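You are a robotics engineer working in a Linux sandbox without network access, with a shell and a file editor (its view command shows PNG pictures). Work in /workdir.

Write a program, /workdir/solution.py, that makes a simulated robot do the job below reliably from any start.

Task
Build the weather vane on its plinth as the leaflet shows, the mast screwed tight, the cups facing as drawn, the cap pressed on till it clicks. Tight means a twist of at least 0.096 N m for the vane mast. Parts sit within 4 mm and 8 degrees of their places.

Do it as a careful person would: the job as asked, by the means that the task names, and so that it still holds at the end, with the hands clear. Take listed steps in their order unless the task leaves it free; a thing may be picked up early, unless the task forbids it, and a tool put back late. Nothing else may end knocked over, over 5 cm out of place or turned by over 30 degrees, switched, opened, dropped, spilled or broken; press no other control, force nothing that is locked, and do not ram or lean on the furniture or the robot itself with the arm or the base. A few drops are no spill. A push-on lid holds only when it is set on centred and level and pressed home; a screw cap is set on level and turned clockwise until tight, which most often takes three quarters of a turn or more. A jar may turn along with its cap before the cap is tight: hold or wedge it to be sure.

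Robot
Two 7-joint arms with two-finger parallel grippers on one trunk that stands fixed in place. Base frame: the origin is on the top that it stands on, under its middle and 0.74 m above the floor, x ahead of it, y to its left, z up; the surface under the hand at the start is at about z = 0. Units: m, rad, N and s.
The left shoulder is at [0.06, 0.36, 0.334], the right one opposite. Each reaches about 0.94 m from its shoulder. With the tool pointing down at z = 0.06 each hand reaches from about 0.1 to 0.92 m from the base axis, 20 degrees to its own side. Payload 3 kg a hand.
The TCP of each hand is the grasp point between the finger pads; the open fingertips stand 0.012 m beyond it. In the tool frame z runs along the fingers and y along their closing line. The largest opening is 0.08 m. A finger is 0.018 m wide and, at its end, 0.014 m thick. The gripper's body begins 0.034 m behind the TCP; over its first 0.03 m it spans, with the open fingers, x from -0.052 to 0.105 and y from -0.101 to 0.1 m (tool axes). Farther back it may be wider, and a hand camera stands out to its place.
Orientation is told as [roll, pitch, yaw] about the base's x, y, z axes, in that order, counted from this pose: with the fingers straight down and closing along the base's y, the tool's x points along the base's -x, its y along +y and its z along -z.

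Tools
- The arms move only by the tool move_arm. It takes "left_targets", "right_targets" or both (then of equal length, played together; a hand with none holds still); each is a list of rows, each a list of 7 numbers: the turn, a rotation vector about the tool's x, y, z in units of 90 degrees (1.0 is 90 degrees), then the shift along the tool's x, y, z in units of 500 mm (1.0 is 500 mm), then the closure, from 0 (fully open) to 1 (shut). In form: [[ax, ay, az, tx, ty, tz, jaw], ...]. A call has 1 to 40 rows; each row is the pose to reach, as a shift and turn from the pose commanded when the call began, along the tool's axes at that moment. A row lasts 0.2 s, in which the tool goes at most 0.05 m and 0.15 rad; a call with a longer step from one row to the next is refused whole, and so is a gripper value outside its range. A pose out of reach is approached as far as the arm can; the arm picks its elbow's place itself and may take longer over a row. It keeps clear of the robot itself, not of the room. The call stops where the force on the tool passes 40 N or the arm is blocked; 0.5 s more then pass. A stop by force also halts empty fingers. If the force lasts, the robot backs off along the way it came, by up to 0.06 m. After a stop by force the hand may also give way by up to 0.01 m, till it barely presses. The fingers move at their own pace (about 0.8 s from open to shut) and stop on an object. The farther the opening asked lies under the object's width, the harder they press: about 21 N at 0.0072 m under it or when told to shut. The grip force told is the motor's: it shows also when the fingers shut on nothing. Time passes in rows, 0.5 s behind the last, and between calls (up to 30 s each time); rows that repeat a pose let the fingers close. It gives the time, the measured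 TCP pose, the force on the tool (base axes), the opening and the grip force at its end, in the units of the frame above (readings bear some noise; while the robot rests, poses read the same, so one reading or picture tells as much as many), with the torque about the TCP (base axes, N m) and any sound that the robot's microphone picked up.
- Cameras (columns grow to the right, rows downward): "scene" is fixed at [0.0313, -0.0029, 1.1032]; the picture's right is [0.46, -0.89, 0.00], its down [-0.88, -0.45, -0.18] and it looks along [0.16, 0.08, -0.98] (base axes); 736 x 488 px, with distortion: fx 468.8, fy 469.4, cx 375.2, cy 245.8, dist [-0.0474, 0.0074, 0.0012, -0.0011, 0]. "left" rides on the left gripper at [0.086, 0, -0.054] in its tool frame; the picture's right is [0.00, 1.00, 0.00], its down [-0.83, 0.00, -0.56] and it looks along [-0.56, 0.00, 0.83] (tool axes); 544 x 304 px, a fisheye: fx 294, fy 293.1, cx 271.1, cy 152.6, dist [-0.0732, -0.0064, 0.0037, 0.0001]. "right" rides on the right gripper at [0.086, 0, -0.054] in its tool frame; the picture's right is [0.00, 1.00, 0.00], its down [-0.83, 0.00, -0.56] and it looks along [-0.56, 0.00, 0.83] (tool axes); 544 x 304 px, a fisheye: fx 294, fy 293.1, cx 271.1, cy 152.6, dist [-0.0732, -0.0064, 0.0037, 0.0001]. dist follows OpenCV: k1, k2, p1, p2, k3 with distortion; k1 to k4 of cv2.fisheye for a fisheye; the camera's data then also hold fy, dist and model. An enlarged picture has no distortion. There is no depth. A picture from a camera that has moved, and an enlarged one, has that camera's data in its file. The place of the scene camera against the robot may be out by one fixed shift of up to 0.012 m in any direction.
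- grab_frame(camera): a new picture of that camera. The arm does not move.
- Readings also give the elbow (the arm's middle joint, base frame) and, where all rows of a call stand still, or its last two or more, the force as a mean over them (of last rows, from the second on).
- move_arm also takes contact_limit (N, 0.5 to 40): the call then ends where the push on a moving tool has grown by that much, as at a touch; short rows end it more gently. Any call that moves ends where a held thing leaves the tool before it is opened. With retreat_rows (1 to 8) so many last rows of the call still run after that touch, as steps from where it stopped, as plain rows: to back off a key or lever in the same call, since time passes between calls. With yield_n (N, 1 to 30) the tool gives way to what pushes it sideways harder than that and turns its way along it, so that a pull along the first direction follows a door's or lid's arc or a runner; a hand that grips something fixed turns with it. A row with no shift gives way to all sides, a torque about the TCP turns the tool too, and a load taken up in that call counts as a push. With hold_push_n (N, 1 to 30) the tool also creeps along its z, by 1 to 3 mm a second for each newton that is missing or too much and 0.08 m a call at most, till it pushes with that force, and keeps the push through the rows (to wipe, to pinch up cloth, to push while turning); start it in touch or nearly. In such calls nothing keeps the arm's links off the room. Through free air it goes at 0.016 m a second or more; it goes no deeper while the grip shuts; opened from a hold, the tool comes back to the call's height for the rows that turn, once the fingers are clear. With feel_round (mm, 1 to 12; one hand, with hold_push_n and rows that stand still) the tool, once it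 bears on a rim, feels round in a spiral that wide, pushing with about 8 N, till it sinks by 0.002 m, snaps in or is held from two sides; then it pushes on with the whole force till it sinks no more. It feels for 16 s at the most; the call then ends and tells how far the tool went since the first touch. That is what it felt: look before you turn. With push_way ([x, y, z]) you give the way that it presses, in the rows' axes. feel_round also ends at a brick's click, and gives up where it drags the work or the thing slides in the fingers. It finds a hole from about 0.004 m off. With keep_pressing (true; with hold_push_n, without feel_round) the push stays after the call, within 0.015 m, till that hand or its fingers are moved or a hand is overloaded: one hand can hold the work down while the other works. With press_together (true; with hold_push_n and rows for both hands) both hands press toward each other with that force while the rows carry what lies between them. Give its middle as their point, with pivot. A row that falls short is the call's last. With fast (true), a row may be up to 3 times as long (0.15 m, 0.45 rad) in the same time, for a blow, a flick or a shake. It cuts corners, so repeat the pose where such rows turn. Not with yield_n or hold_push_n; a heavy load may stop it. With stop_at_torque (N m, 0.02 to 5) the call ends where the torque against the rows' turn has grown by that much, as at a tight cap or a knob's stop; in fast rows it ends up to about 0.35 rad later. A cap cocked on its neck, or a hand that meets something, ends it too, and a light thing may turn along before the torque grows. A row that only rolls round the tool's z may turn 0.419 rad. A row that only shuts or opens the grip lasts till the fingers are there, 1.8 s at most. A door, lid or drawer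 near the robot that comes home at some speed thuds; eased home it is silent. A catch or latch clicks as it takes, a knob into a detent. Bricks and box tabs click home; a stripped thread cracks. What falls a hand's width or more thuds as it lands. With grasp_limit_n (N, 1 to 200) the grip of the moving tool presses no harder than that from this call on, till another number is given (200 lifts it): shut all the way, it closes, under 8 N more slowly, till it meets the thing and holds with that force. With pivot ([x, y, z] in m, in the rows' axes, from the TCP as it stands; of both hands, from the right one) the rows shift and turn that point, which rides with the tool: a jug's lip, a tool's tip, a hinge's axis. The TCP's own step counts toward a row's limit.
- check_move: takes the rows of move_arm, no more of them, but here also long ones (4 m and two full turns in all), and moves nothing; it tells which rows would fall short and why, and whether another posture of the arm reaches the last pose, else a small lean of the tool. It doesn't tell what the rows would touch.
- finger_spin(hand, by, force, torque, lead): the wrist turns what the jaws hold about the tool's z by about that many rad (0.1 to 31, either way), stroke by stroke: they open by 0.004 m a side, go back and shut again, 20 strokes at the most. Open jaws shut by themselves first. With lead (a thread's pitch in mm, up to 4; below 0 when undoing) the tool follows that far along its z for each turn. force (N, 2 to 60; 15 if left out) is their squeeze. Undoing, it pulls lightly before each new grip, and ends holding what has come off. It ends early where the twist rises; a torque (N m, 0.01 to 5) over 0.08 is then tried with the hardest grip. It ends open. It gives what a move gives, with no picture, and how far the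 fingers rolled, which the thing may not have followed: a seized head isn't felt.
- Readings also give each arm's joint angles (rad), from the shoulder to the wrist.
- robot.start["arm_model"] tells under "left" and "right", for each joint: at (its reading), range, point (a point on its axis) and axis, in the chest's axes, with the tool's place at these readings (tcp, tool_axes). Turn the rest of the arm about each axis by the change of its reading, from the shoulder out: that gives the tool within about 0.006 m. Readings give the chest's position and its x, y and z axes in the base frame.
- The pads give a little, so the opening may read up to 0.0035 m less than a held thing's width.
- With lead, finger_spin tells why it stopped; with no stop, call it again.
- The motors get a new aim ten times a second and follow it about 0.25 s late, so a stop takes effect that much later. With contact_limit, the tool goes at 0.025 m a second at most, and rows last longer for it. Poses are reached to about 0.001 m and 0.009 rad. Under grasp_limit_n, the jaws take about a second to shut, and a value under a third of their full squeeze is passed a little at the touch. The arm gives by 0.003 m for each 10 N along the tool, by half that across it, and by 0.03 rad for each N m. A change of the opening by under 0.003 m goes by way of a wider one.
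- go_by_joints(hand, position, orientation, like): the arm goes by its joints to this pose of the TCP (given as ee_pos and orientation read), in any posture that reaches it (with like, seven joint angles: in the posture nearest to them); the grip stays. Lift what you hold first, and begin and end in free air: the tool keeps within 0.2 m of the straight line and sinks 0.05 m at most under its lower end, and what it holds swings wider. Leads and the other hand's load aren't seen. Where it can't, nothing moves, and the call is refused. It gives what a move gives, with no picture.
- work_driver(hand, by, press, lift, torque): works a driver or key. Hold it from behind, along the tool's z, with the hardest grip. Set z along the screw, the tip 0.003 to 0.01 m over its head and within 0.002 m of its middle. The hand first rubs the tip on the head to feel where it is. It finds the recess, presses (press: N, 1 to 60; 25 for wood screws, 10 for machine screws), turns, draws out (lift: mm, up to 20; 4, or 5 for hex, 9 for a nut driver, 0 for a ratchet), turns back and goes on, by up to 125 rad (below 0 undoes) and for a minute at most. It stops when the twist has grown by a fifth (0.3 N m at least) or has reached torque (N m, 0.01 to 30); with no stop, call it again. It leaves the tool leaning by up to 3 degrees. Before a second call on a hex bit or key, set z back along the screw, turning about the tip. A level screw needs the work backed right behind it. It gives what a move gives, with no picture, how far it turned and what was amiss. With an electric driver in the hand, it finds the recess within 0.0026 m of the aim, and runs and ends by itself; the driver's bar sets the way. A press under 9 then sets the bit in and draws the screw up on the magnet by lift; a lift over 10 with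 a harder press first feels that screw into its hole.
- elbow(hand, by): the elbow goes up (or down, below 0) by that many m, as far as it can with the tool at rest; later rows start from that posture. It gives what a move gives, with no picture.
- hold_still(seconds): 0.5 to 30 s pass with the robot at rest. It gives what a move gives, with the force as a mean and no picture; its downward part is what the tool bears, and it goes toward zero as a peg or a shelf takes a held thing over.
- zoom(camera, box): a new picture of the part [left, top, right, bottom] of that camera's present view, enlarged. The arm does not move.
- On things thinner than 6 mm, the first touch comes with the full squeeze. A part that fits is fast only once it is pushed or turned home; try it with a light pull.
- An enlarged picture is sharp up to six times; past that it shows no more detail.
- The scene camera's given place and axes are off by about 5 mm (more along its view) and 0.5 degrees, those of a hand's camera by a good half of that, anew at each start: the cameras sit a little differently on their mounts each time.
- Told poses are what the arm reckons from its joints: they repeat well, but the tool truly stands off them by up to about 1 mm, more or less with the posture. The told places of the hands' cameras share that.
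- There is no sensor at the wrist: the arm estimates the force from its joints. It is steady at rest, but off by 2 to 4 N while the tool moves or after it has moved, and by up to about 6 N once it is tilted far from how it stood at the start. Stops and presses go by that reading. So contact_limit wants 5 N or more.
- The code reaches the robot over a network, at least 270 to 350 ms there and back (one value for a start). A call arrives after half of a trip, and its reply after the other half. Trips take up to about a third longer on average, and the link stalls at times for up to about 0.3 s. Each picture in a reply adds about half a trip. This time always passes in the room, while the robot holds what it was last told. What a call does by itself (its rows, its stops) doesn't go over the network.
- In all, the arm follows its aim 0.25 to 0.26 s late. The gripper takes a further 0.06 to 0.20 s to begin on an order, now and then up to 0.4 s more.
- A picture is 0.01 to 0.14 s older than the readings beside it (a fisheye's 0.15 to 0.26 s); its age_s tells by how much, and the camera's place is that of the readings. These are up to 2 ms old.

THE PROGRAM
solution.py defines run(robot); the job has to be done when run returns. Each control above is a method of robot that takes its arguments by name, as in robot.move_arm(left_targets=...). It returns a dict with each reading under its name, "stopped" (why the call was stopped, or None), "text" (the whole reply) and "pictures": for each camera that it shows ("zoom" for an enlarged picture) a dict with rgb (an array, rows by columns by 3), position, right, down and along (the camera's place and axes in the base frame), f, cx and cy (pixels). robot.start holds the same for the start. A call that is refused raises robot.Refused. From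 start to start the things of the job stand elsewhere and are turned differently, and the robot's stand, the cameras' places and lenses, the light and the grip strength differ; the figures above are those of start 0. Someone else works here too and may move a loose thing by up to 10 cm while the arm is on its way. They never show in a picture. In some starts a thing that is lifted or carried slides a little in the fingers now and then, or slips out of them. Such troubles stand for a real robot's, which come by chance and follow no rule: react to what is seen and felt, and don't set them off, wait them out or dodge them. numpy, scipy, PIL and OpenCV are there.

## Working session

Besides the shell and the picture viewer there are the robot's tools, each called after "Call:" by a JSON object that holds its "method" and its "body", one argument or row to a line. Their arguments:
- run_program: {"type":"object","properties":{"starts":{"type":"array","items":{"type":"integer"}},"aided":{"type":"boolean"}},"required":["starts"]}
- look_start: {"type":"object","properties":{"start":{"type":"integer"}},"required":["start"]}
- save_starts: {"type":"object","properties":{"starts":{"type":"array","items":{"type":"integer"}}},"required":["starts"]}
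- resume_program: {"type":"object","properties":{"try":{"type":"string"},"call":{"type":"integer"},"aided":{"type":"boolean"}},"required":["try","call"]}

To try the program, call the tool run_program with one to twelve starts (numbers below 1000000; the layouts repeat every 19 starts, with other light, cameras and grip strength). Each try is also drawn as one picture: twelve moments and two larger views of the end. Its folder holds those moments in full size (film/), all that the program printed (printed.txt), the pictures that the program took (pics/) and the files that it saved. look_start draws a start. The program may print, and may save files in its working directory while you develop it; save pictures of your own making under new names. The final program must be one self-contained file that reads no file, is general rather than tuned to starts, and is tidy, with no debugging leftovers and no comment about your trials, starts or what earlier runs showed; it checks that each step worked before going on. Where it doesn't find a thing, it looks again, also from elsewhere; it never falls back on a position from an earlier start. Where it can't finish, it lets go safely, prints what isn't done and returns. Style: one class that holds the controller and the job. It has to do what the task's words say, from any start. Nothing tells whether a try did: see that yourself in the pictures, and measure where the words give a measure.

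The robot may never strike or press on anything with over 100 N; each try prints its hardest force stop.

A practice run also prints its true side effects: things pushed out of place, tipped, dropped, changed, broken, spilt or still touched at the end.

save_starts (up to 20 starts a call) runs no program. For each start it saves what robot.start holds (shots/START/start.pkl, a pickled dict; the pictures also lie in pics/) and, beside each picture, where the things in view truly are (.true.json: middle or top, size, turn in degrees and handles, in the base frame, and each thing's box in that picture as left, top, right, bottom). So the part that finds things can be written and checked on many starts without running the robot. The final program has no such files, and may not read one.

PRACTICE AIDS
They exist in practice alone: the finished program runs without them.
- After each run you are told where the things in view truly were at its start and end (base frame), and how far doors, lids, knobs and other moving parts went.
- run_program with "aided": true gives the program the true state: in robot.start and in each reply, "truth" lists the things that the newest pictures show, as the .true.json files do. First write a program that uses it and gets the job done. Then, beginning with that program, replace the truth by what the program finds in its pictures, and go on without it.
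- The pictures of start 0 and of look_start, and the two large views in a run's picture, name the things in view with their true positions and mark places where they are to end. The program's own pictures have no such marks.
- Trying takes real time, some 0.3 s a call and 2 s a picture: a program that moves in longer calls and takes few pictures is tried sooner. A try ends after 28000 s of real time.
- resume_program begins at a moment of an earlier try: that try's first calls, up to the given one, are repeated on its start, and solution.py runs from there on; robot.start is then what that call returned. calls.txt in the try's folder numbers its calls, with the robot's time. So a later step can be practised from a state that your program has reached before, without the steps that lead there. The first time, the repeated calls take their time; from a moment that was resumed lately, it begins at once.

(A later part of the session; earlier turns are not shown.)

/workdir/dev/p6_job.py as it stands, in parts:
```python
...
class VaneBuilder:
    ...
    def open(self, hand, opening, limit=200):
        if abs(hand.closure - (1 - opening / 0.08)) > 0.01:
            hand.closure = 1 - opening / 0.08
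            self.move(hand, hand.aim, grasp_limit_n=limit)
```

Call:
{"method": "run_program", "body": {
  "starts": [106,107,108,109,110,111,112,113]
}}

```text
start 106: the program ran to its end; ended at 1103 s after 603 calls; force stops 0; side effects: none; picture: runs/024_start106/film.png
truly, at the start (base frame, m): north tile middle [0.245, 0.265, 0.044], turned 0.0 degrees; east tile middle [0.245, 0.165, 0.044], turned 0.0 degrees; south tile middle [0.245, 0.315, 0.044], turned 0.0 degrees; west tile middle [0.245, 0.215, 0.044], turned 0.0 degrees; bearing bead middle [0.47, 0.07, 0.026], turned -90.0 degrees; arrow shaft middle [0.455, 0.255, 0.029], turned -90.0 degrees; arrow head middle [0.36, 0.173, 0.041], turned -90.0 degrees; tail fin middle [0.36, 0.315, 0.044], turned -90.0 degrees; spacer tube middle [0.47, 0.005, 0.04], turned -90.0 degrees; rotor cross middle [0.405, -0.295, 0.03], turned -45.0 degrees; wind cup middle [0.245, -0.3, 0.048], turned -90.0 degrees; wind cup middle [0.416, 0.085, 0.047], turned 103.0 degrees; wind cup middle [0.307, -0.112, 0.047], turned -21.0 degrees; wind cup middle [0.245, -0.375, 0.048], turned -90.0 degrees; vane mast middle [0.47, -0.14, 0.115], turned -90.0 degrees; spindle cap middle [0.47, -0.065, 0.028], turned -90.0 degrees
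truly, at the end (base frame, m): north tile middle [0.358, -0.005, 0.056], turned -90.0 degrees; east tile middle [0.306, -0.058, 0.056], turned 0.0 degrees; south tile middle [0.252, -0.004, 0.056], turned -90.0 degrees; west tile middle [0.306, 0.048, 0.056], turned 0.0 degrees; bearing bead middle [0.306, -0.004, 0.135], turned -152.0 degrees; arrow shaft middle [0.306, -0.004, 0.152], turned 90.0 degrees; arrow head middle [0.306, -0.096, 0.169], turned -91.0 degrees; tail fin middle [0.305, 0.085, 0.172], turned -89.0 degrees; spacer tube middle [0.305, -0.004, 0.183], turned -27.0 degrees; rotor cross middle [0.305, -0.004, 0.215], turned 0.0 degrees; wind cup middle [0.304, -0.07, 0.232], turned -90.0 degrees; wind cup middle [0.306, 0.062, 0.232], turned 90.0 degrees; wind cup middle [0.371, -0.005, 0.232], turned 0.0 degrees; wind cup middle [0.239, -0.003, 0.232], turned 180.0 degrees; vane mast middle [0.305, -0.005, 0.14], turned -61.0 degrees; spindle cap middle [0.305, -0.005, 0.237], turned 121.0 degrees
The weather vane is built.

start 107: the program ran to its end; ended at 1855 s after 949 calls; force stops 0; side effects: none; picture: runs/024_start107/film.png
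truly, at the start (base frame, m): north tile middle [0.245, 0.265, 0.044], turned 0.0 degrees; east tile middle [0.245, 0.165, 0.044], turned 0.0 degrees; south tile middle [0.245, 0.315, 0.044], turned 0.0 degrees; west tile middle [0.245, 0.215, 0.044], turned 0.0 degrees; bearing bead middle [0.47, 0.07, 0.026], turned -90.0 degrees; arrow shaft middle [0.455, 0.255, 0.029], turned -90.0 degrees; arrow head middle [0.36, 0.173, 0.041], turned -90.0 degrees; tail fin middle [0.36, 0.315, 0.044], turned -90.0 degrees; spacer tube middle [0.47, 0.005, 0.04], turned -90.0 degrees; rotor cross middle [0.405, -0.295, 0.03], turned -45.0 degrees; wind cup middle [0.216, -0.339, 0.047], turned -137.0 degrees; wind cup middle [0.426, -0.059, 0.047], turned 81.0 degrees; wind cup middle [0.282, -0.121, 0.047], turned -59.0 degrees; wind cup middle [0.409, -0.153, 0.047], turned 4.0 degrees; vane mast middle [0.47, -0.14, 0.115], turned -90.0 degrees; spindle cap middle [0.47, -0.065, 0.028], turned -90.0 degrees
truly, at the end (base frame, m): north tile middle [0.358, -0.006, 0.056], turned -91.0 degrees; east tile middle [0.305, -0.058, 0.056], turned 0.0 degrees; south tile middle [0.252, -0.004, 0.056], turned 90.0 degrees; west tile middle [0.306, 0.048, 0.056], turned -1.0 degrees; bearing bead middle [0.305, -0.005, 0.135], turned -68.0 degrees; arrow shaft middle [0.305, -0.005, 0.152], turned 91.0 degrees; arrow head middle [0.306, -0.097, 0.169], turned -89.0 degrees; tail fin middle [0.304, 0.085, 0.172], turned -89.0 degrees; spacer tube middle [0.305, -0.005, 0.183], turned 37.0 degrees; rotor cross middle [0.305, -0.005, 0.215], turned -2.0 degrees; wind cup middle [0.302, -0.071, 0.232], turned -92.0 degrees; wind cup middle [0.308, 0.061, 0.232], turned 88.0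 degrees; wind cup middle [0.371, -0.008, 0.232], turned -2.0 degrees; wind cup middle [0.239, -0.002, 0.232], turned 178.0 degrees; vane mast middle [0.305, -0.005, 0.14], turned -60.0 degrees; spindle cap middle [0.305, -0.005, 0.237], turned -86.0 degrees
Trying again, as the tile slipped out of the fingers.
Trying again, as the tile has slid in the fingers.
Trying again, as the cup is not to be seen at its seat.
Trying again, as the cup is not to be seen at its seat.
Trying again, as the cup is not to be seen at its seat.
Trying again, as the cup does not sit right.
Trying again, as the cup is not where it was.
Trying again, as the cup is not to be seen at its seat.
The weather vane is built.

start 108: the program ran to its end; ended at 1909 s after 870 calls; force stops 0; side effects: none; picture: runs/024_start108/film.png
truly, at the start (base frame, m): north tile middle [0.245, 0.265, 0.044], turned 0.0 degrees; east tile middle [0.245, 0.165, 0.044], turned 0.0 degrees; south tile middle [0.245, 0.315, 0.044], turned 0.0 degrees; west tile middle [0.245, 0.215, 0.044], turned 0.0 degrees; bearing bead middle [0.47, 0.07, 0.026], turned -90.0 degrees; arrow shaft middle [0.455, 0.255, 0.029], turned -90.0 degrees; arrow head middle [0.36, 0.173, 0.041], turned -90.0 degrees; tail fin middle [0.36, 0.315, 0.044], turned -90.0 degrees; spacer tube middle [0.47, 0.005, 0.04], turned -90.0 degrees; rotor cross middle [0.405, -0.295, 0.03], turned -45.0 degrees; wind cup middle [0.383, -0.13, 0.047], turned -159.0 degrees; wind cup middle [0.283, -0.11, 0.047], turned -179.0 degrees; wind cup middle [0.23, -0.262, 0.047], turned -45.0 degrees; wind cup middle [0.207, -0.324, 0.047], turned 169.0 degrees; vane mast middle [0.47, -0.14, 0.115], turned -90.0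 degrees; spindle cap middle [0.47, -0.065, 0.028], turned -90.0 degrees
truly, at the end (base frame, m): north tile middle [0.358, -0.006, 0.056], turned -91.0 degrees; east tile middle [0.305, -0.058, 0.056], turned -1.0 degrees; south tile middle [0.252, -0.005, 0.056], turned -91.0 degrees; west tile middle [0.306, 0.048, 0.056], turned -1.0 degrees; bearing bead middle [0.305, -0.005, 0.135], turned -152.0 degrees; arrow shaft middle [0.305, -0.005, 0.152], turned -91.0 degrees; arrow head middle [0.303, -0.097, 0.169], turned -92.0 degrees; tail fin middle [0.306, 0.084, 0.172], turned -91.0 degrees; spacer tube middle [0.305, -0.005, 0.183], turned -61.0 degrees; rotor cross middle [0.305, -0.005, 0.215], turned -1.0 degrees; wind cup middle [0.305, -0.071, 0.233], turned -91.0 degrees; wind cup middle [-0.039, -0.091, 0.014], turned -130.0 degrees; wind cup middle [0.372, -0.006, 0.229], turned -1.0 degrees; wind cup middle [0.307, 0.061, 0.232], turned 89.0 degrees; vane mast middle [0.305, -0.005, 0.14], turned -60.0 degrees; spindle cap middle [0.424, -0.187, 0.028], turned -110.0 degrees
Trying again, as the cup did not stay where it was put.
Trying again, as the shaft slipped out of the fingers.
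Trying again, as the cross slipped out of the fingers.
Trying again, as the cup slipped out of the fingers.
Trying again, as the cup is not to be seen at its seat.
Trying again, as the cup is not to be seen at its seat.
Trying again, as the cup slipped out of the fingers.
Trying again, as the cup slipped out of the fingers.
Trying again, as a part is not to be seen.
Trying again, as a part is not to be seen.
Trying again, as a part is not to be seen.
Trying again, as a part is not to be seen.
Stopped, as a part is not to be seen.
Not done: cup, cap, fin, head.

start 109: the program ran to its end; ended at 1056 s after 549 calls; force stops 0; side effects: none; picture: runs/024_start109/film.png
truly, at the start (base frame, m): north tile middle [0.245, 0.265, 0.044], turned 0.0 degrees; east tile middle [0.245, 0.165, 0.044], turned 0.0 degrees; south tile middle [0.245, 0.315, 0.044], turned 0.0 degrees; west tile middle [0.245, 0.215, 0.044], turned 0.0 degrees; bearing bead middle [0.47, 0.07, 0.026], turned -90.0 degrees; arrow shaft middle [0.455, 0.255, 0.029], turned -90.0 degrees; arrow head middle [0.36, 0.173, 0.041], turned -90.0 degrees; tail fin middle [0.36, 0.315, 0.044], turned -90.0 degrees; spacer tube middle [0.47, 0.005, 0.04], turned -90.0 degrees; rotor cross middle [0.405, -0.295, 0.03], turned -45.0 degrees; wind cup middle [0.355, -0.141, 0.047], turned 92.0 degrees; wind cup middle [0.191, -0.044, 0.047], turned -72.0 degrees; wind cup middle [0.245, -0.225, 0.048], turned -90.0 degrees; wind cup middle [0.245, -0.375, 0.048], turned -90.0 degrees; vane mast middle [0.47, -0.14, 0.115], turned -90.0 degrees; spindle cap middle [0.47, -0.065, 0.028], turned -90.0 degrees
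truly, at the end (base frame, m): north tile middle [0.358, -0.005, 0.056], turned -90.0 degrees; east tile middle [0.305, -0.058, 0.056], turned 0.0 degrees; south tile middle [0.252, -0.004, 0.056], turned -91.0 degrees; west tile middle [0.306, 0.048, 0.056], turned -1.0 degrees; bearing bead middle [0.305, -0.005, 0.135], turned 177.0 degrees; arrow shaft middle [0.305, -0.005, 0.152], turned -90.0 degrees; arrow head middle [0.305, -0.097, 0.169], turned -90.0 degrees; tail fin middle [0.306, 0.085, 0.172], turned -91.0 degrees; spacer tube middle [0.305, -0.005, 0.183], turned -31.0 degrees; rotor cross middle [0.305, -0.005, 0.215], turned 0.0 degrees; wind cup middle [0.305, -0.071, 0.232], turned -90.0 degrees; wind cup middle [0.24, -0.005, 0.232], turned -180.0 degrees; wind cup middle [0.371, -0.005, 0.232], turned 0.0 degrees; wind cup middle [0.306, 0.061, 0.232], turned 90.0 degrees; vane mast middle [0.305, -0.005, 0.14], turned -61.0 degrees; spindle cap middle [0.305, -0.005, 0.238], turned -151.0 degrees
The weather vane is built.

start 110: the program ran to its end; ended at 1576 s after 782 calls; force stops 0; side effects: none; picture: runs/024_start110/film.png
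truly, at the start (base frame, m): north tile middle [0.245, 0.265, 0.044], turned 0.0 degrees; east tile middle [0.245, 0.165, 0.044], turned 0.0 degrees; south tile middle [0.245, 0.315, 0.044], turned 0.0 degrees; west tile middle [0.245, 0.215, 0.044], turned 0.0 degrees; bearing bead middle [0.47, 0.07, 0.026], turned -90.0 degrees; arrow shaft middle [0.455, 0.255, 0.029], turned -90.0 degrees; arrow head middle [0.36, 0.173, 0.041], turned -90.0 degrees; tail fin middle [0.36, 0.315, 0.044], turned -90.0 degrees; spacer tube middle [0.47, 0.005, 0.04], turned -90.0 degrees; rotor cross middle [0.405, -0.295, 0.03], turned -45.0 degrees; wind cup middle [0.317, -0.155, 0.047], turned -179.0 degrees; wind cup middle [0.383, -0.126, 0.047], turned 55.0 degrees; wind cup middle [0.204, -0.244, 0.047], turned -25.0 degrees; wind cup middle [0.196, -0.311, 0.047], turned 167.0 degrees; vane mast middle [0.47, -0.14, 0.115], turned -90.0 degrees; spindle cap middle [0.47, -0.065, 0.028], turned -90.0 degrees
truly, at the end (base frame, m): north tile middle [0.358, -0.006, 0.056], turned -90.0 degrees; east tile middle [0.305, -0.058, 0.056], turned 0.0 degrees; south tile middle [0.252, -0.005, 0.056], turned 90.0 degrees; west tile middle [0.306, 0.048, 0.056], turned 0.0 degrees; bearing bead middle [0.305, -0.005, 0.135], turned 4.0 degrees; arrow shaft middle [0.305, -0.005, 0.152], turned 90.0 degrees; arrow head middle [0.305, -0.097, 0.169], turned -90.0 degrees; tail fin middle [0.305, 0.085, 0.172], turned -90.0 degrees; spacer tube middle [0.305, -0.005, 0.183], turned -180.0 degrees; rotor cross middle [0.305, -0.005, 0.215], turned -1.0 degrees; wind cup middle [0.304, -0.071, 0.232], turned -91.0 degrees; wind cup middle [0.307, 0.061, 0.232], turned 89.0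 degrees; wind cup middle [0.239, -0.004, 0.232], turned 179.0 degrees; wind cup middle [0.371, -0.007, 0.232], turned -1.0 degrees; vane mast middle [0.305, -0.005, 0.14], turned -60.0 degrees; spindle cap middle [0.306, -0.005, 0.238], turned 126.0 degrees
Trying again, as the tile has slid in the fingers.
Trying again, as the head is not to be seen at its seat.
Trying again, as the cup is not to be seen at its seat.
Trying again, as the cup is not to be seen at its seat.
Trying again, as the cup is not to be seen at its seat.
Trying again, as the cup is not where it was.
The weather vane is built.

start 111: the program ran to its end; ended at 1044 s after 573 calls; force stops 0; side effects: none; picture: runs/024_start111/film.png
truly, at the start (base frame, m): north tile middle [0.245, 0.365, 0.044], turned 0.0 degrees; east tile middle [0.245, 0.265, 0.044], turned 0.0 degrees; south tile middle [0.245, 0.415, 0.044], turned 0.0 degrees; west tile middle [0.245, 0.315, 0.044], turned 0.0 degrees; bearing bead middle [0.47, 0.17, 0.026], turned -90.0 degrees; arrow shaft middle [0.455, 0.355, 0.029], turned -90.0 degrees; arrow head middle [0.36, 0.273, 0.041], turned -90.0 degrees; tail fin middle [0.36, 0.415, 0.044], turned -90.0 degrees; spacer tube middle [0.47, 0.105, 0.04], turned -90.0 degrees; rotor cross middle [0.405, -0.195, 0.03], turned -45.0 degrees; wind cup middle [0.242, -0.168, 0.047], turned -6.0 degrees; wind cup middle [0.206, -0.064, 0.047], turned 64.0 degrees; wind cup middle [0.194, -0.268, 0.047], turned 176.0 degrees; wind cup middle [0.272, -0.006, 0.047], turned -18.0 degrees; vane mast middle [0.47, -0.04, 0.115], turned -90.0 degrees; spindle cap middle [0.47, 0.035, 0.028], turned -90.0 degrees
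truly, at the end (base frame, m): north tile middle [0.359, 0.094, 0.056], turned -90.0 degrees; east tile middle [0.305, 0.042, 0.056], turned 0.0 degrees; south tile middle [0.252, 0.095, 0.056], turned -90.0 degrees; west tile middle [0.306, 0.148, 0.056], turned 0.0 degrees; bearing bead middle [0.305, 0.095, 0.135], turned -153.0 degrees; arrow shaft middle [0.305, 0.095, 0.152], turned 90.0 degrees; arrow head middle [0.305, 0.003, 0.169], turned -90.0 degrees; tail fin middle [0.306, 0.185, 0.172], turned -90.0 degrees; spacer tube middle [0.306, 0.095, 0.183], turned -151.0 degrees; rotor cross middle [0.306, 0.095, 0.215], turned -1.0 degrees; wind cup middle [0.304, 0.029, 0.232], turned -91.0 degrees; wind cup middle [0.372, 0.094, 0.232], turned 0.0 degrees; wind cup middle [0.239, 0.096, 0.232], turned 179.0 degrees; wind cup middle [0.307, 0.161, 0.232], turned 90.0 degrees; vane mast middle [0.305, 0.095, 0.14], turned -90.0 degrees; spindle cap middle [0.305, 0.095, 0.237], turned 59.0 degrees
Trying again, as the cap is not to be seen at its seat.
The weather vane is built.

start 112: the program ran to its end; ended at 1080 s after 526 calls; force stops 0; side effects: wv cup0 is still touched; picture: runs/024_start112/film.png
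truly, at the start (base frame, m): north tile middle [0.245, 0.265, 0.044], turned 0.0 degrees; east tile middle [0.245, 0.165, 0.044], turned 0.0 degrees; south tile middle [0.245, 0.315, 0.044], turned 0.0 degrees; west tile middle [0.245, 0.215, 0.044], turned 0.0 degrees; bearing bead middle [0.47, 0.07, 0.026], turned -90.0 degrees; arrow shaft middle [0.455, 0.255, 0.029], turned -90.0 degrees; arrow head middle [0.36, 0.173, 0.041], turned -90.0 degrees; tail fin middle [0.36, 0.315, 0.044], turned -90.0 degrees; spacer tube middle [0.47, 0.005, 0.04], turned -90.0 degrees; rotor cross middle [0.405, -0.295, 0.03], turned -45.0 degrees; wind cup middle [0.42, -0.106, 0.047], turned 20.0 degrees; wind cup middle [0.244, -0.193, 0.047], turned -179.0 degrees; wind cup middle [0.303, -0.147, 0.047], turned 75.0 degrees; wind cup middle [0.249, -0.273, 0.047], turned 136.0 degrees; vane mast middle [0.47, -0.14, 0.115], turned -90.0 degrees; spindle cap middle [0.47, -0.065, 0.028], turned -90.0 degrees
truly, at the end (base frame, m): north tile middle [0.359, -0.005, 0.056], turned -90.0 degrees; east tile middle [0.306, -0.057, 0.056], turned 0.0 degrees; south tile middle [0.253, -0.005, 0.056], turned -90.0 degrees; west tile middle [0.306, 0.048, 0.056], turned 0.0 degrees; bearing bead middle [0.306, -0.004, 0.135], turned -116.0 degrees; arrow shaft middle [0.306, -0.004, 0.152], turned 90.0 degrees; arrow head middle [0.306, -0.096, 0.169], turned -90.0 degrees; tail fin middle [0.305, 0.085, 0.172], turned -90.0 degrees; spacer tube middle [0.306, -0.005, 0.183], turned -59.0 degrees; rotor cross middle [0.306, -0.004, 0.215], turned 1.0 degrees; wind cup middle [0.504, -0.268, 0.083], turned -26.0 degrees; wind cup middle [0.239, -0.004, 0.232], turned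 -179.0 degrees; wind cup middle [0.371, -0.003, 0.233], turned 1.0 degrees; wind cup middle [0.305, 0.062, 0.23], turned 90.0 degrees; vane mast middle [0.305, -0.005, 0.14], turned -60.0 degrees; spindle cap middle [0.51, -0.182, 0.028], turned -76.0 degrees
Trying again, as the cup slipped out of the fingers.
Trying again, as there is no place for the cup.
Trying again, as there is no place for the cup.
Trying again, as there is no place for the cup.
Trying again, as there is no place for the cup.
Trying again, as there is no place for the cup.
Stopped, as there is no place for the cup.
The left hand is not clear yet, as there is no place for the cup.
The left hand is not clear yet, as there is no place for the cup.
Not done: cup, cap, fin, head.

start 113: the program ran to its end; ended at 1839 s after 999 calls; force stops 0; side effects: none; picture: runs/024_start113/film.png
truly, at the start (base frame, m): north tile middle [0.245, 0.265, 0.044], turned 0.0 degrees; east tile middle [0.245, 0.165, 0.044], turned 0.0 degrees; south tile middle [0.245, 0.315, 0.044], turned 0.0 degrees; west tile middle [0.245, 0.215, 0.044], turned 0.0 degrees; bearing bead middle [0.47, 0.07, 0.026], turned -90.0 degrees; arrow shaft middle [0.455, 0.255, 0.029], turned -90.0 degrees; arrow head middle [0.36, 0.173, 0.041], turned -90.0 degrees; tail fin middle [0.36, 0.315, 0.044], turned -90.0 degrees; spacer tube middle [0.47, 0.005, 0.04], turned -90.0 degrees; rotor cross middle [0.405, -0.295, 0.03], turned -45.0 degrees; wind cup middle [0.241, -0.264, 0.047], turned -173.0 degrees; wind cup middle [0.209, -0.119, 0.047], turned -38.0 degrees; wind cup middle [0.404, -0.139, 0.047], turned -139.0 degrees; wind cup middle [0.258, -0.321, 0.047], turned -71.0 degrees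; vane mast middle [0.47, -0.14, 0.115], turned -90.0 degrees; spindle cap middle [0.47, -0.065, 0.028], turned -90.0 degrees
truly, at the end (base frame, m): north tile middle [0.358, -0.005, 0.056], turned 90.0 degrees; east tile middle [0.306, -0.058, 0.056], turned 0.0 degrees; south tile middle [0.253, -0.005, 0.056], turned 90.0 degrees; west tile middle [0.306, 0.048, 0.056], turned 0.0 degrees; bearing bead middle [0.306, -0.005, 0.135], turned -90.0 degrees; arrow shaft middle [0.306, -0.006, 0.152], turned 90.0 degrees; arrow head middle [0.305, -0.097, 0.169], turned -90.0 degrees; tail fin middle [0.306, 0.084, 0.172], turned -90.0 degrees; spacer tube middle [0.306, -0.006, 0.183], turned -30.0 degrees; rotor cross middle [0.306, -0.006, 0.215], turned 0.0 degrees; wind cup middle [0.305, -0.072, 0.232], turned -90.0 degrees; wind cup middle [0.24, -0.005, 0.232], turned 180.0 degrees; wind cup middle [0.306, 0.061, 0.232], turned 90.0 degrees; wind cup middle [0.372, -0.006, 0.232], turned 0.0 degrees; vane mast middle [0.306, -0.005, 0.14], turned -60.0 degrees; spindle cap middle [0.306, -0.005, 0.237], turned -3.0 degrees
Trying again, as the tile is not to be seen at its seat.
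Trying again, as the fin slipped out of the fingers.
Trying again, as the fin is not to be seen at its seat.
Trying again, as the fin is not to be seen at its seat.
Trying again, as the fin is not to be seen at its seat.
Trying again, as the fin slipped out of the fingers.
Trying again, as the fingers missed the fin.
Trying again, as the fin is not to be seen at its seat.
Trying again, as the fin sticks on its way in.
Trying again, as the cup is not to be seen at its seat.
Trying again, as the cup is not to be seen at its seat.
Trying again, as the cup is not to be seen at its seat.
The weather vane is built.
```

```bash
cd /workdir; cat /tmp/mc1.txt; cat > dev/seq.py <<'EOF'
"""seq.py RUNDIR [from to]: compact call list with picture numbers"""
import sys,glob
r=sys.argv[1]; a,b=(int(sys.argv[2]),int(sys.argv[3])) if len(sys.argv)>2 else (0,9999)
fs=iter(sorted((int(f.split('/')[-1].split('_')[0]) for f in glob.glob(r+'/pics/*_zoom.png')))); p=0; out=[]
for l in open(r+'/calls.txt'):
    c=l.split(); t=float(c[1]); s=f'z{next(fs,0)}' if c[3]=='zoom' else c[3][0]
    if a<=int(c[0])<=b: out.append(s+(f'(+{t-p:.0f})' if t-p>8 else '')+(f'[{c[0]}@{t:.0f}]' if int(c[0])%50==0 else ''))
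    p=t
print(' '.join(out))
EOF
python3 dev/seq.py runs/024_start112 400 530; echo; python3 dev/seq.py runs/024_start108 480 760
```

```text
start 0: cup* cap* The weather vane is built.
start 1: cup* cup* cup* cap* The weather vane is built.
start 2: cup* cup* cup* cap* tile* The weather vane is built.
start 3: cap* The weather vane is built.
start 4: cap* The weather vane is built.
start 5: cap* The weather vane is built.
start 6: cup* cap* The weather vane is built.
start 7: cup* cup* cap* The weather vane is built.
start 8: cup* cap* The weather vane is built.
start 9: cup* cap* cup! The weather vane is built.
start 10: cup* cup* cap* The weather vane is built.
start 11: cup* cap* The weather vane is built.
start 12: cup* cap* The weather vane is built.
start 13: cup* cap* Trying again, as there is no free way for the arm.
Trying again, as there is no free way for the arm.
Trying again, as there is no free way for the arm.
cup* The weather vane is built.
start 14: cup* cap* The weather vane is built.
start 15: cap* The weather vane is built.
start 16: cup* cap* The weather vane is built.
start 17: cup* cap* The weather vane is built.
start 18: cup* cap* The weather vane is built.
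start 0: cup* cap* tile* The weather vane is built.
start 1: cup* cup* cup* cap* The weather vane is built.
start 2: cup* cup* cup* cap* tile* The weather vane is built.
start 3: cap* The weather vane is built.
start 4: cap* The weather vane is built.
start 5: cap* The weather vane is built.
start 6: cup* cap* The weather vane is built.
start 7: cap* The weather vane is built.
start 8: cup* cap* The weather vane is built.
start 9: cup* cap* fin* shaft* cup* The weather vane is built.
start 10: cup* cap* The weather vane is built.
start 11: cup* cap* The weather vane is built.
start 12: cup* cup* cap* The weather vane is built.
start 13: cup* cup* cap* The weather vane is built.
start 14: cup* cap* The weather vane is built.
start 15: cap* The weather vane is built.
start 16: cup* cap* The weather vane is built.
start 17: cup* cap* The weather vane is built.
start 18: cup* cap* The weather vane is built.
g[400@810] z439 m m m z443 g g g z447 z448 m z450 z451 m z453 z454 m z456 z457 m m z460 z461 g m g g z466 m m m z471 g g m g z476 z477 m z479 z480 m z482 z483 m z485 z486 m m z489[450@882] z490 g m g g z495 m m m z500 g g z503 z504 m z506 z507 m z509 z510 m z512 z513 m m z516 z517 g m g g z522 m m m z526 g g m g g z533 z534 z535 z536 z537 z538 g g z541[500@963] z542 z543 z544 z545 z546 g(+9) z548 g g z551 g m g g z556 m m m z561 z562(+12) z563(+11) z564(+14) z565(+10) z566(+13) g(+16) g

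m z520 g g g z525 m m m m m z531 m g g g z536 m m m z541[500@1038] g g m g z546 z547 m z549 z550 m z552 z553 m z555 z556 m m z559 z560 g m g g z565 m m m z569 g g g z574 z575 m z577 z578 m z580 z581 m z583 z584 m m z587 z588 m g g z592[550@1118] m m m z596 g g g m g z602 z603 m z605 g g z608 z609 m z611 g g z615 z616 m z618 z619 m z621 z622 m z624 z625 m z627 z628 m m m z632 z633 g m g z637 z638 z639 z640 z641 z642 g[600@1191] m g g z647 m m m z651 g m g g z657 z658 z659 z660 z661 z662 g g z665 z666 z667 z668 z669 z670 g(+16) g z673 z674 z675 z676 z677 z678 g(+25) g z681 z682 z683 z684 z685 z686 g(+32) m g g z692 m m m[650@1320] m m m g g g z702 z703 z704 z705 z706 z707 g g z710 z711 z712 z713 z714 z715 g(+22) g z718 z719 z720 z721 z722 z723 g(+25) g z727 z728 z729 z730 z731 z732 m(+32) g g z736 m m m z740 g g z743 m m m[700@1454] m m z749 m g z752 m m m z756 g g g g z762 z763 m z765 z766 m z768 z769 m z771 z772 m z774 z775 m m z778 z779 g g g g m g z787 z788 z789 z790 z791 z792 g g z795 z796 z797 z798[750@1528] z799 z800 g(+18) g z804 z805 z806 z807 z808 z809
```

View /workdir/runs/024_start112/film.png

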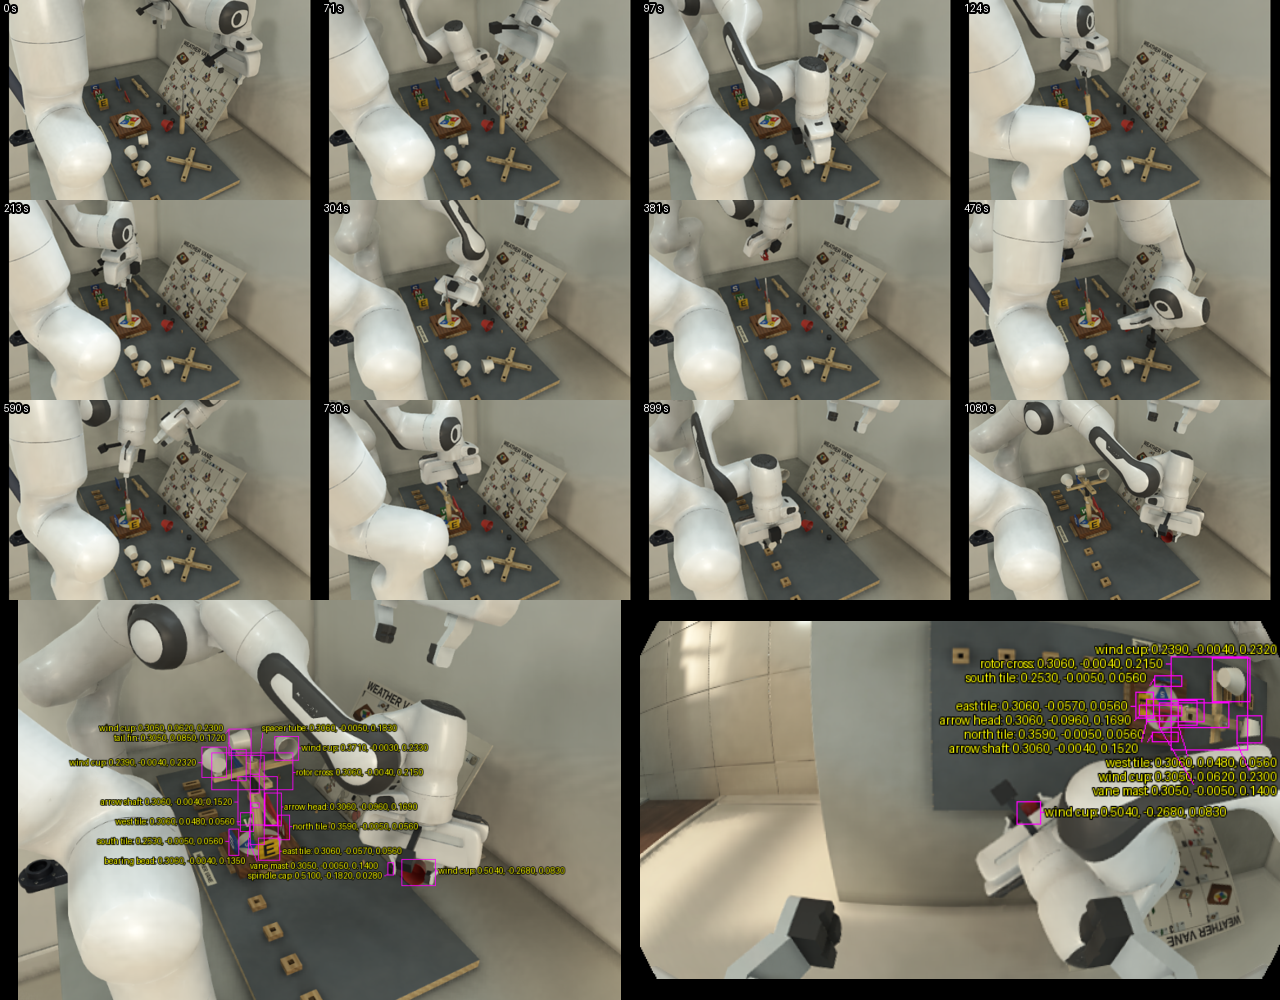

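```bash
cd /workdir; ls runs | tail -30; wc -l dev/p*.py solution.py; python3 dev/seq.py runs/024_start112 | tail -60
```

```text
017_start30
017_start31
017_start33
017_start34
017_start35
017_start36
017_start37
018_start22
018_start27
018_start29
018_start44
019_start0
019_start1
019_start2
020_start100
020_start101
020_start102
020_start103
020_start104
020_start105
022_start0
023_start104
024_start106
024_start107
024_start108
024_start109
024_start110
024_start111
024_start112
024_start113
   173 dev/p1_geom.py
   169 dev/p2_kit.py
   161 dev/p3_fit.py
    82 dev/p4_arm.py
   182 dev/p5_find.py
  1061 dev/p6_job.py
  1832 solution.py
  3660 total
g g z3 z4 z6 z7 z8 z9 z10 z11 z12 z13 g(+32) g z17 z18 z19 z20 z21 z22 g(+9) z25 g z27 m(+12) g z31 m m m z36 g z39 m m m m m z46 g g g m g z55 m m m z60 g[50@121] g m g z66 z67 m z70 z71 m z73 z74 m z77 z78 m m z81 z82 m g z86 m f(+62) f(+44) m m g m g g z99 m m m m m m m m m m m m m m m m m m g[100@324] z122 z123 g g m g g z130 m m m z134 g z136 m m m m m z143 m g z146 m m m z150 g g g g g m g z159 z160 m z162 z163 m z165 z166 m z169 z170 m m z173 z174 m[150@411] g(+9) g g z180 m m m z184 g g g g z189 z190 m z192 z193 m z196 z197 m z199 z200 m m z203 z204 m g z207 m m m z211 g g g g z217 z218 m z220 z221 m z223 z224 m z226 z227 m[200@495] m z230 z231 m g g g z237 m m m z241 g g g g g z248 z249 m z251 z252 m z254 z255 m z257 z258 m m z261 z262 m g z265 m m m z270 g g g g z275 z276 m z278 z279 m z281[250@577] z282 m z284 z285 m m z288 z289 m g g g z295 m m m z299 g g g g z304 z305 m z307 z308 m z311 z312 m z314 z315 m m z318 z319 m g g z323 m m m z327 g g g g z333 z334[300@658] m z336 z337 m z339 z340 m z342 z343 m z345 z346 m m z349 z350 g g m g g z356 m m m z361 g g m g z366 z367 m z369 z370 m z372 z373 m z375 z376 m m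 z379 z380 g m g g z386[350@735] m m m z390 g g g z394 z395 m z397 z398 m z400 z401 m z403 z404 m m z407 z408 m g g z413 m m m z417 g g z420 z421 m z423 z424 m z426 z427 m z429 z430 m m z433 z434 m g g[400@810] z439 m m m z443 g g g z447 z448 m z450 z451 m z453 z454 m z456 z457 m m z460 z461 g m g g z466 m m m z471 g g m g z476 z477 m z479 z480 m z482 z483 m z485 z486 m m z489[450@882] z490 g m g g z495 m m m z500 g g z503 z504 m z506 z507 m z509 z510 m z512 z513 m m z516 z517 g m g g z522 m m m z526 g g m g g z533 z534 z535 z536 z537 z538 g g z541[500@963] z542 z543 z544 z545 z546 g(+9) z548 g g z551 g m g g z556 m m m z561 z562(+12) z563(+11) z564(+14) z565(+10) z566(+13) g(+16) g
```

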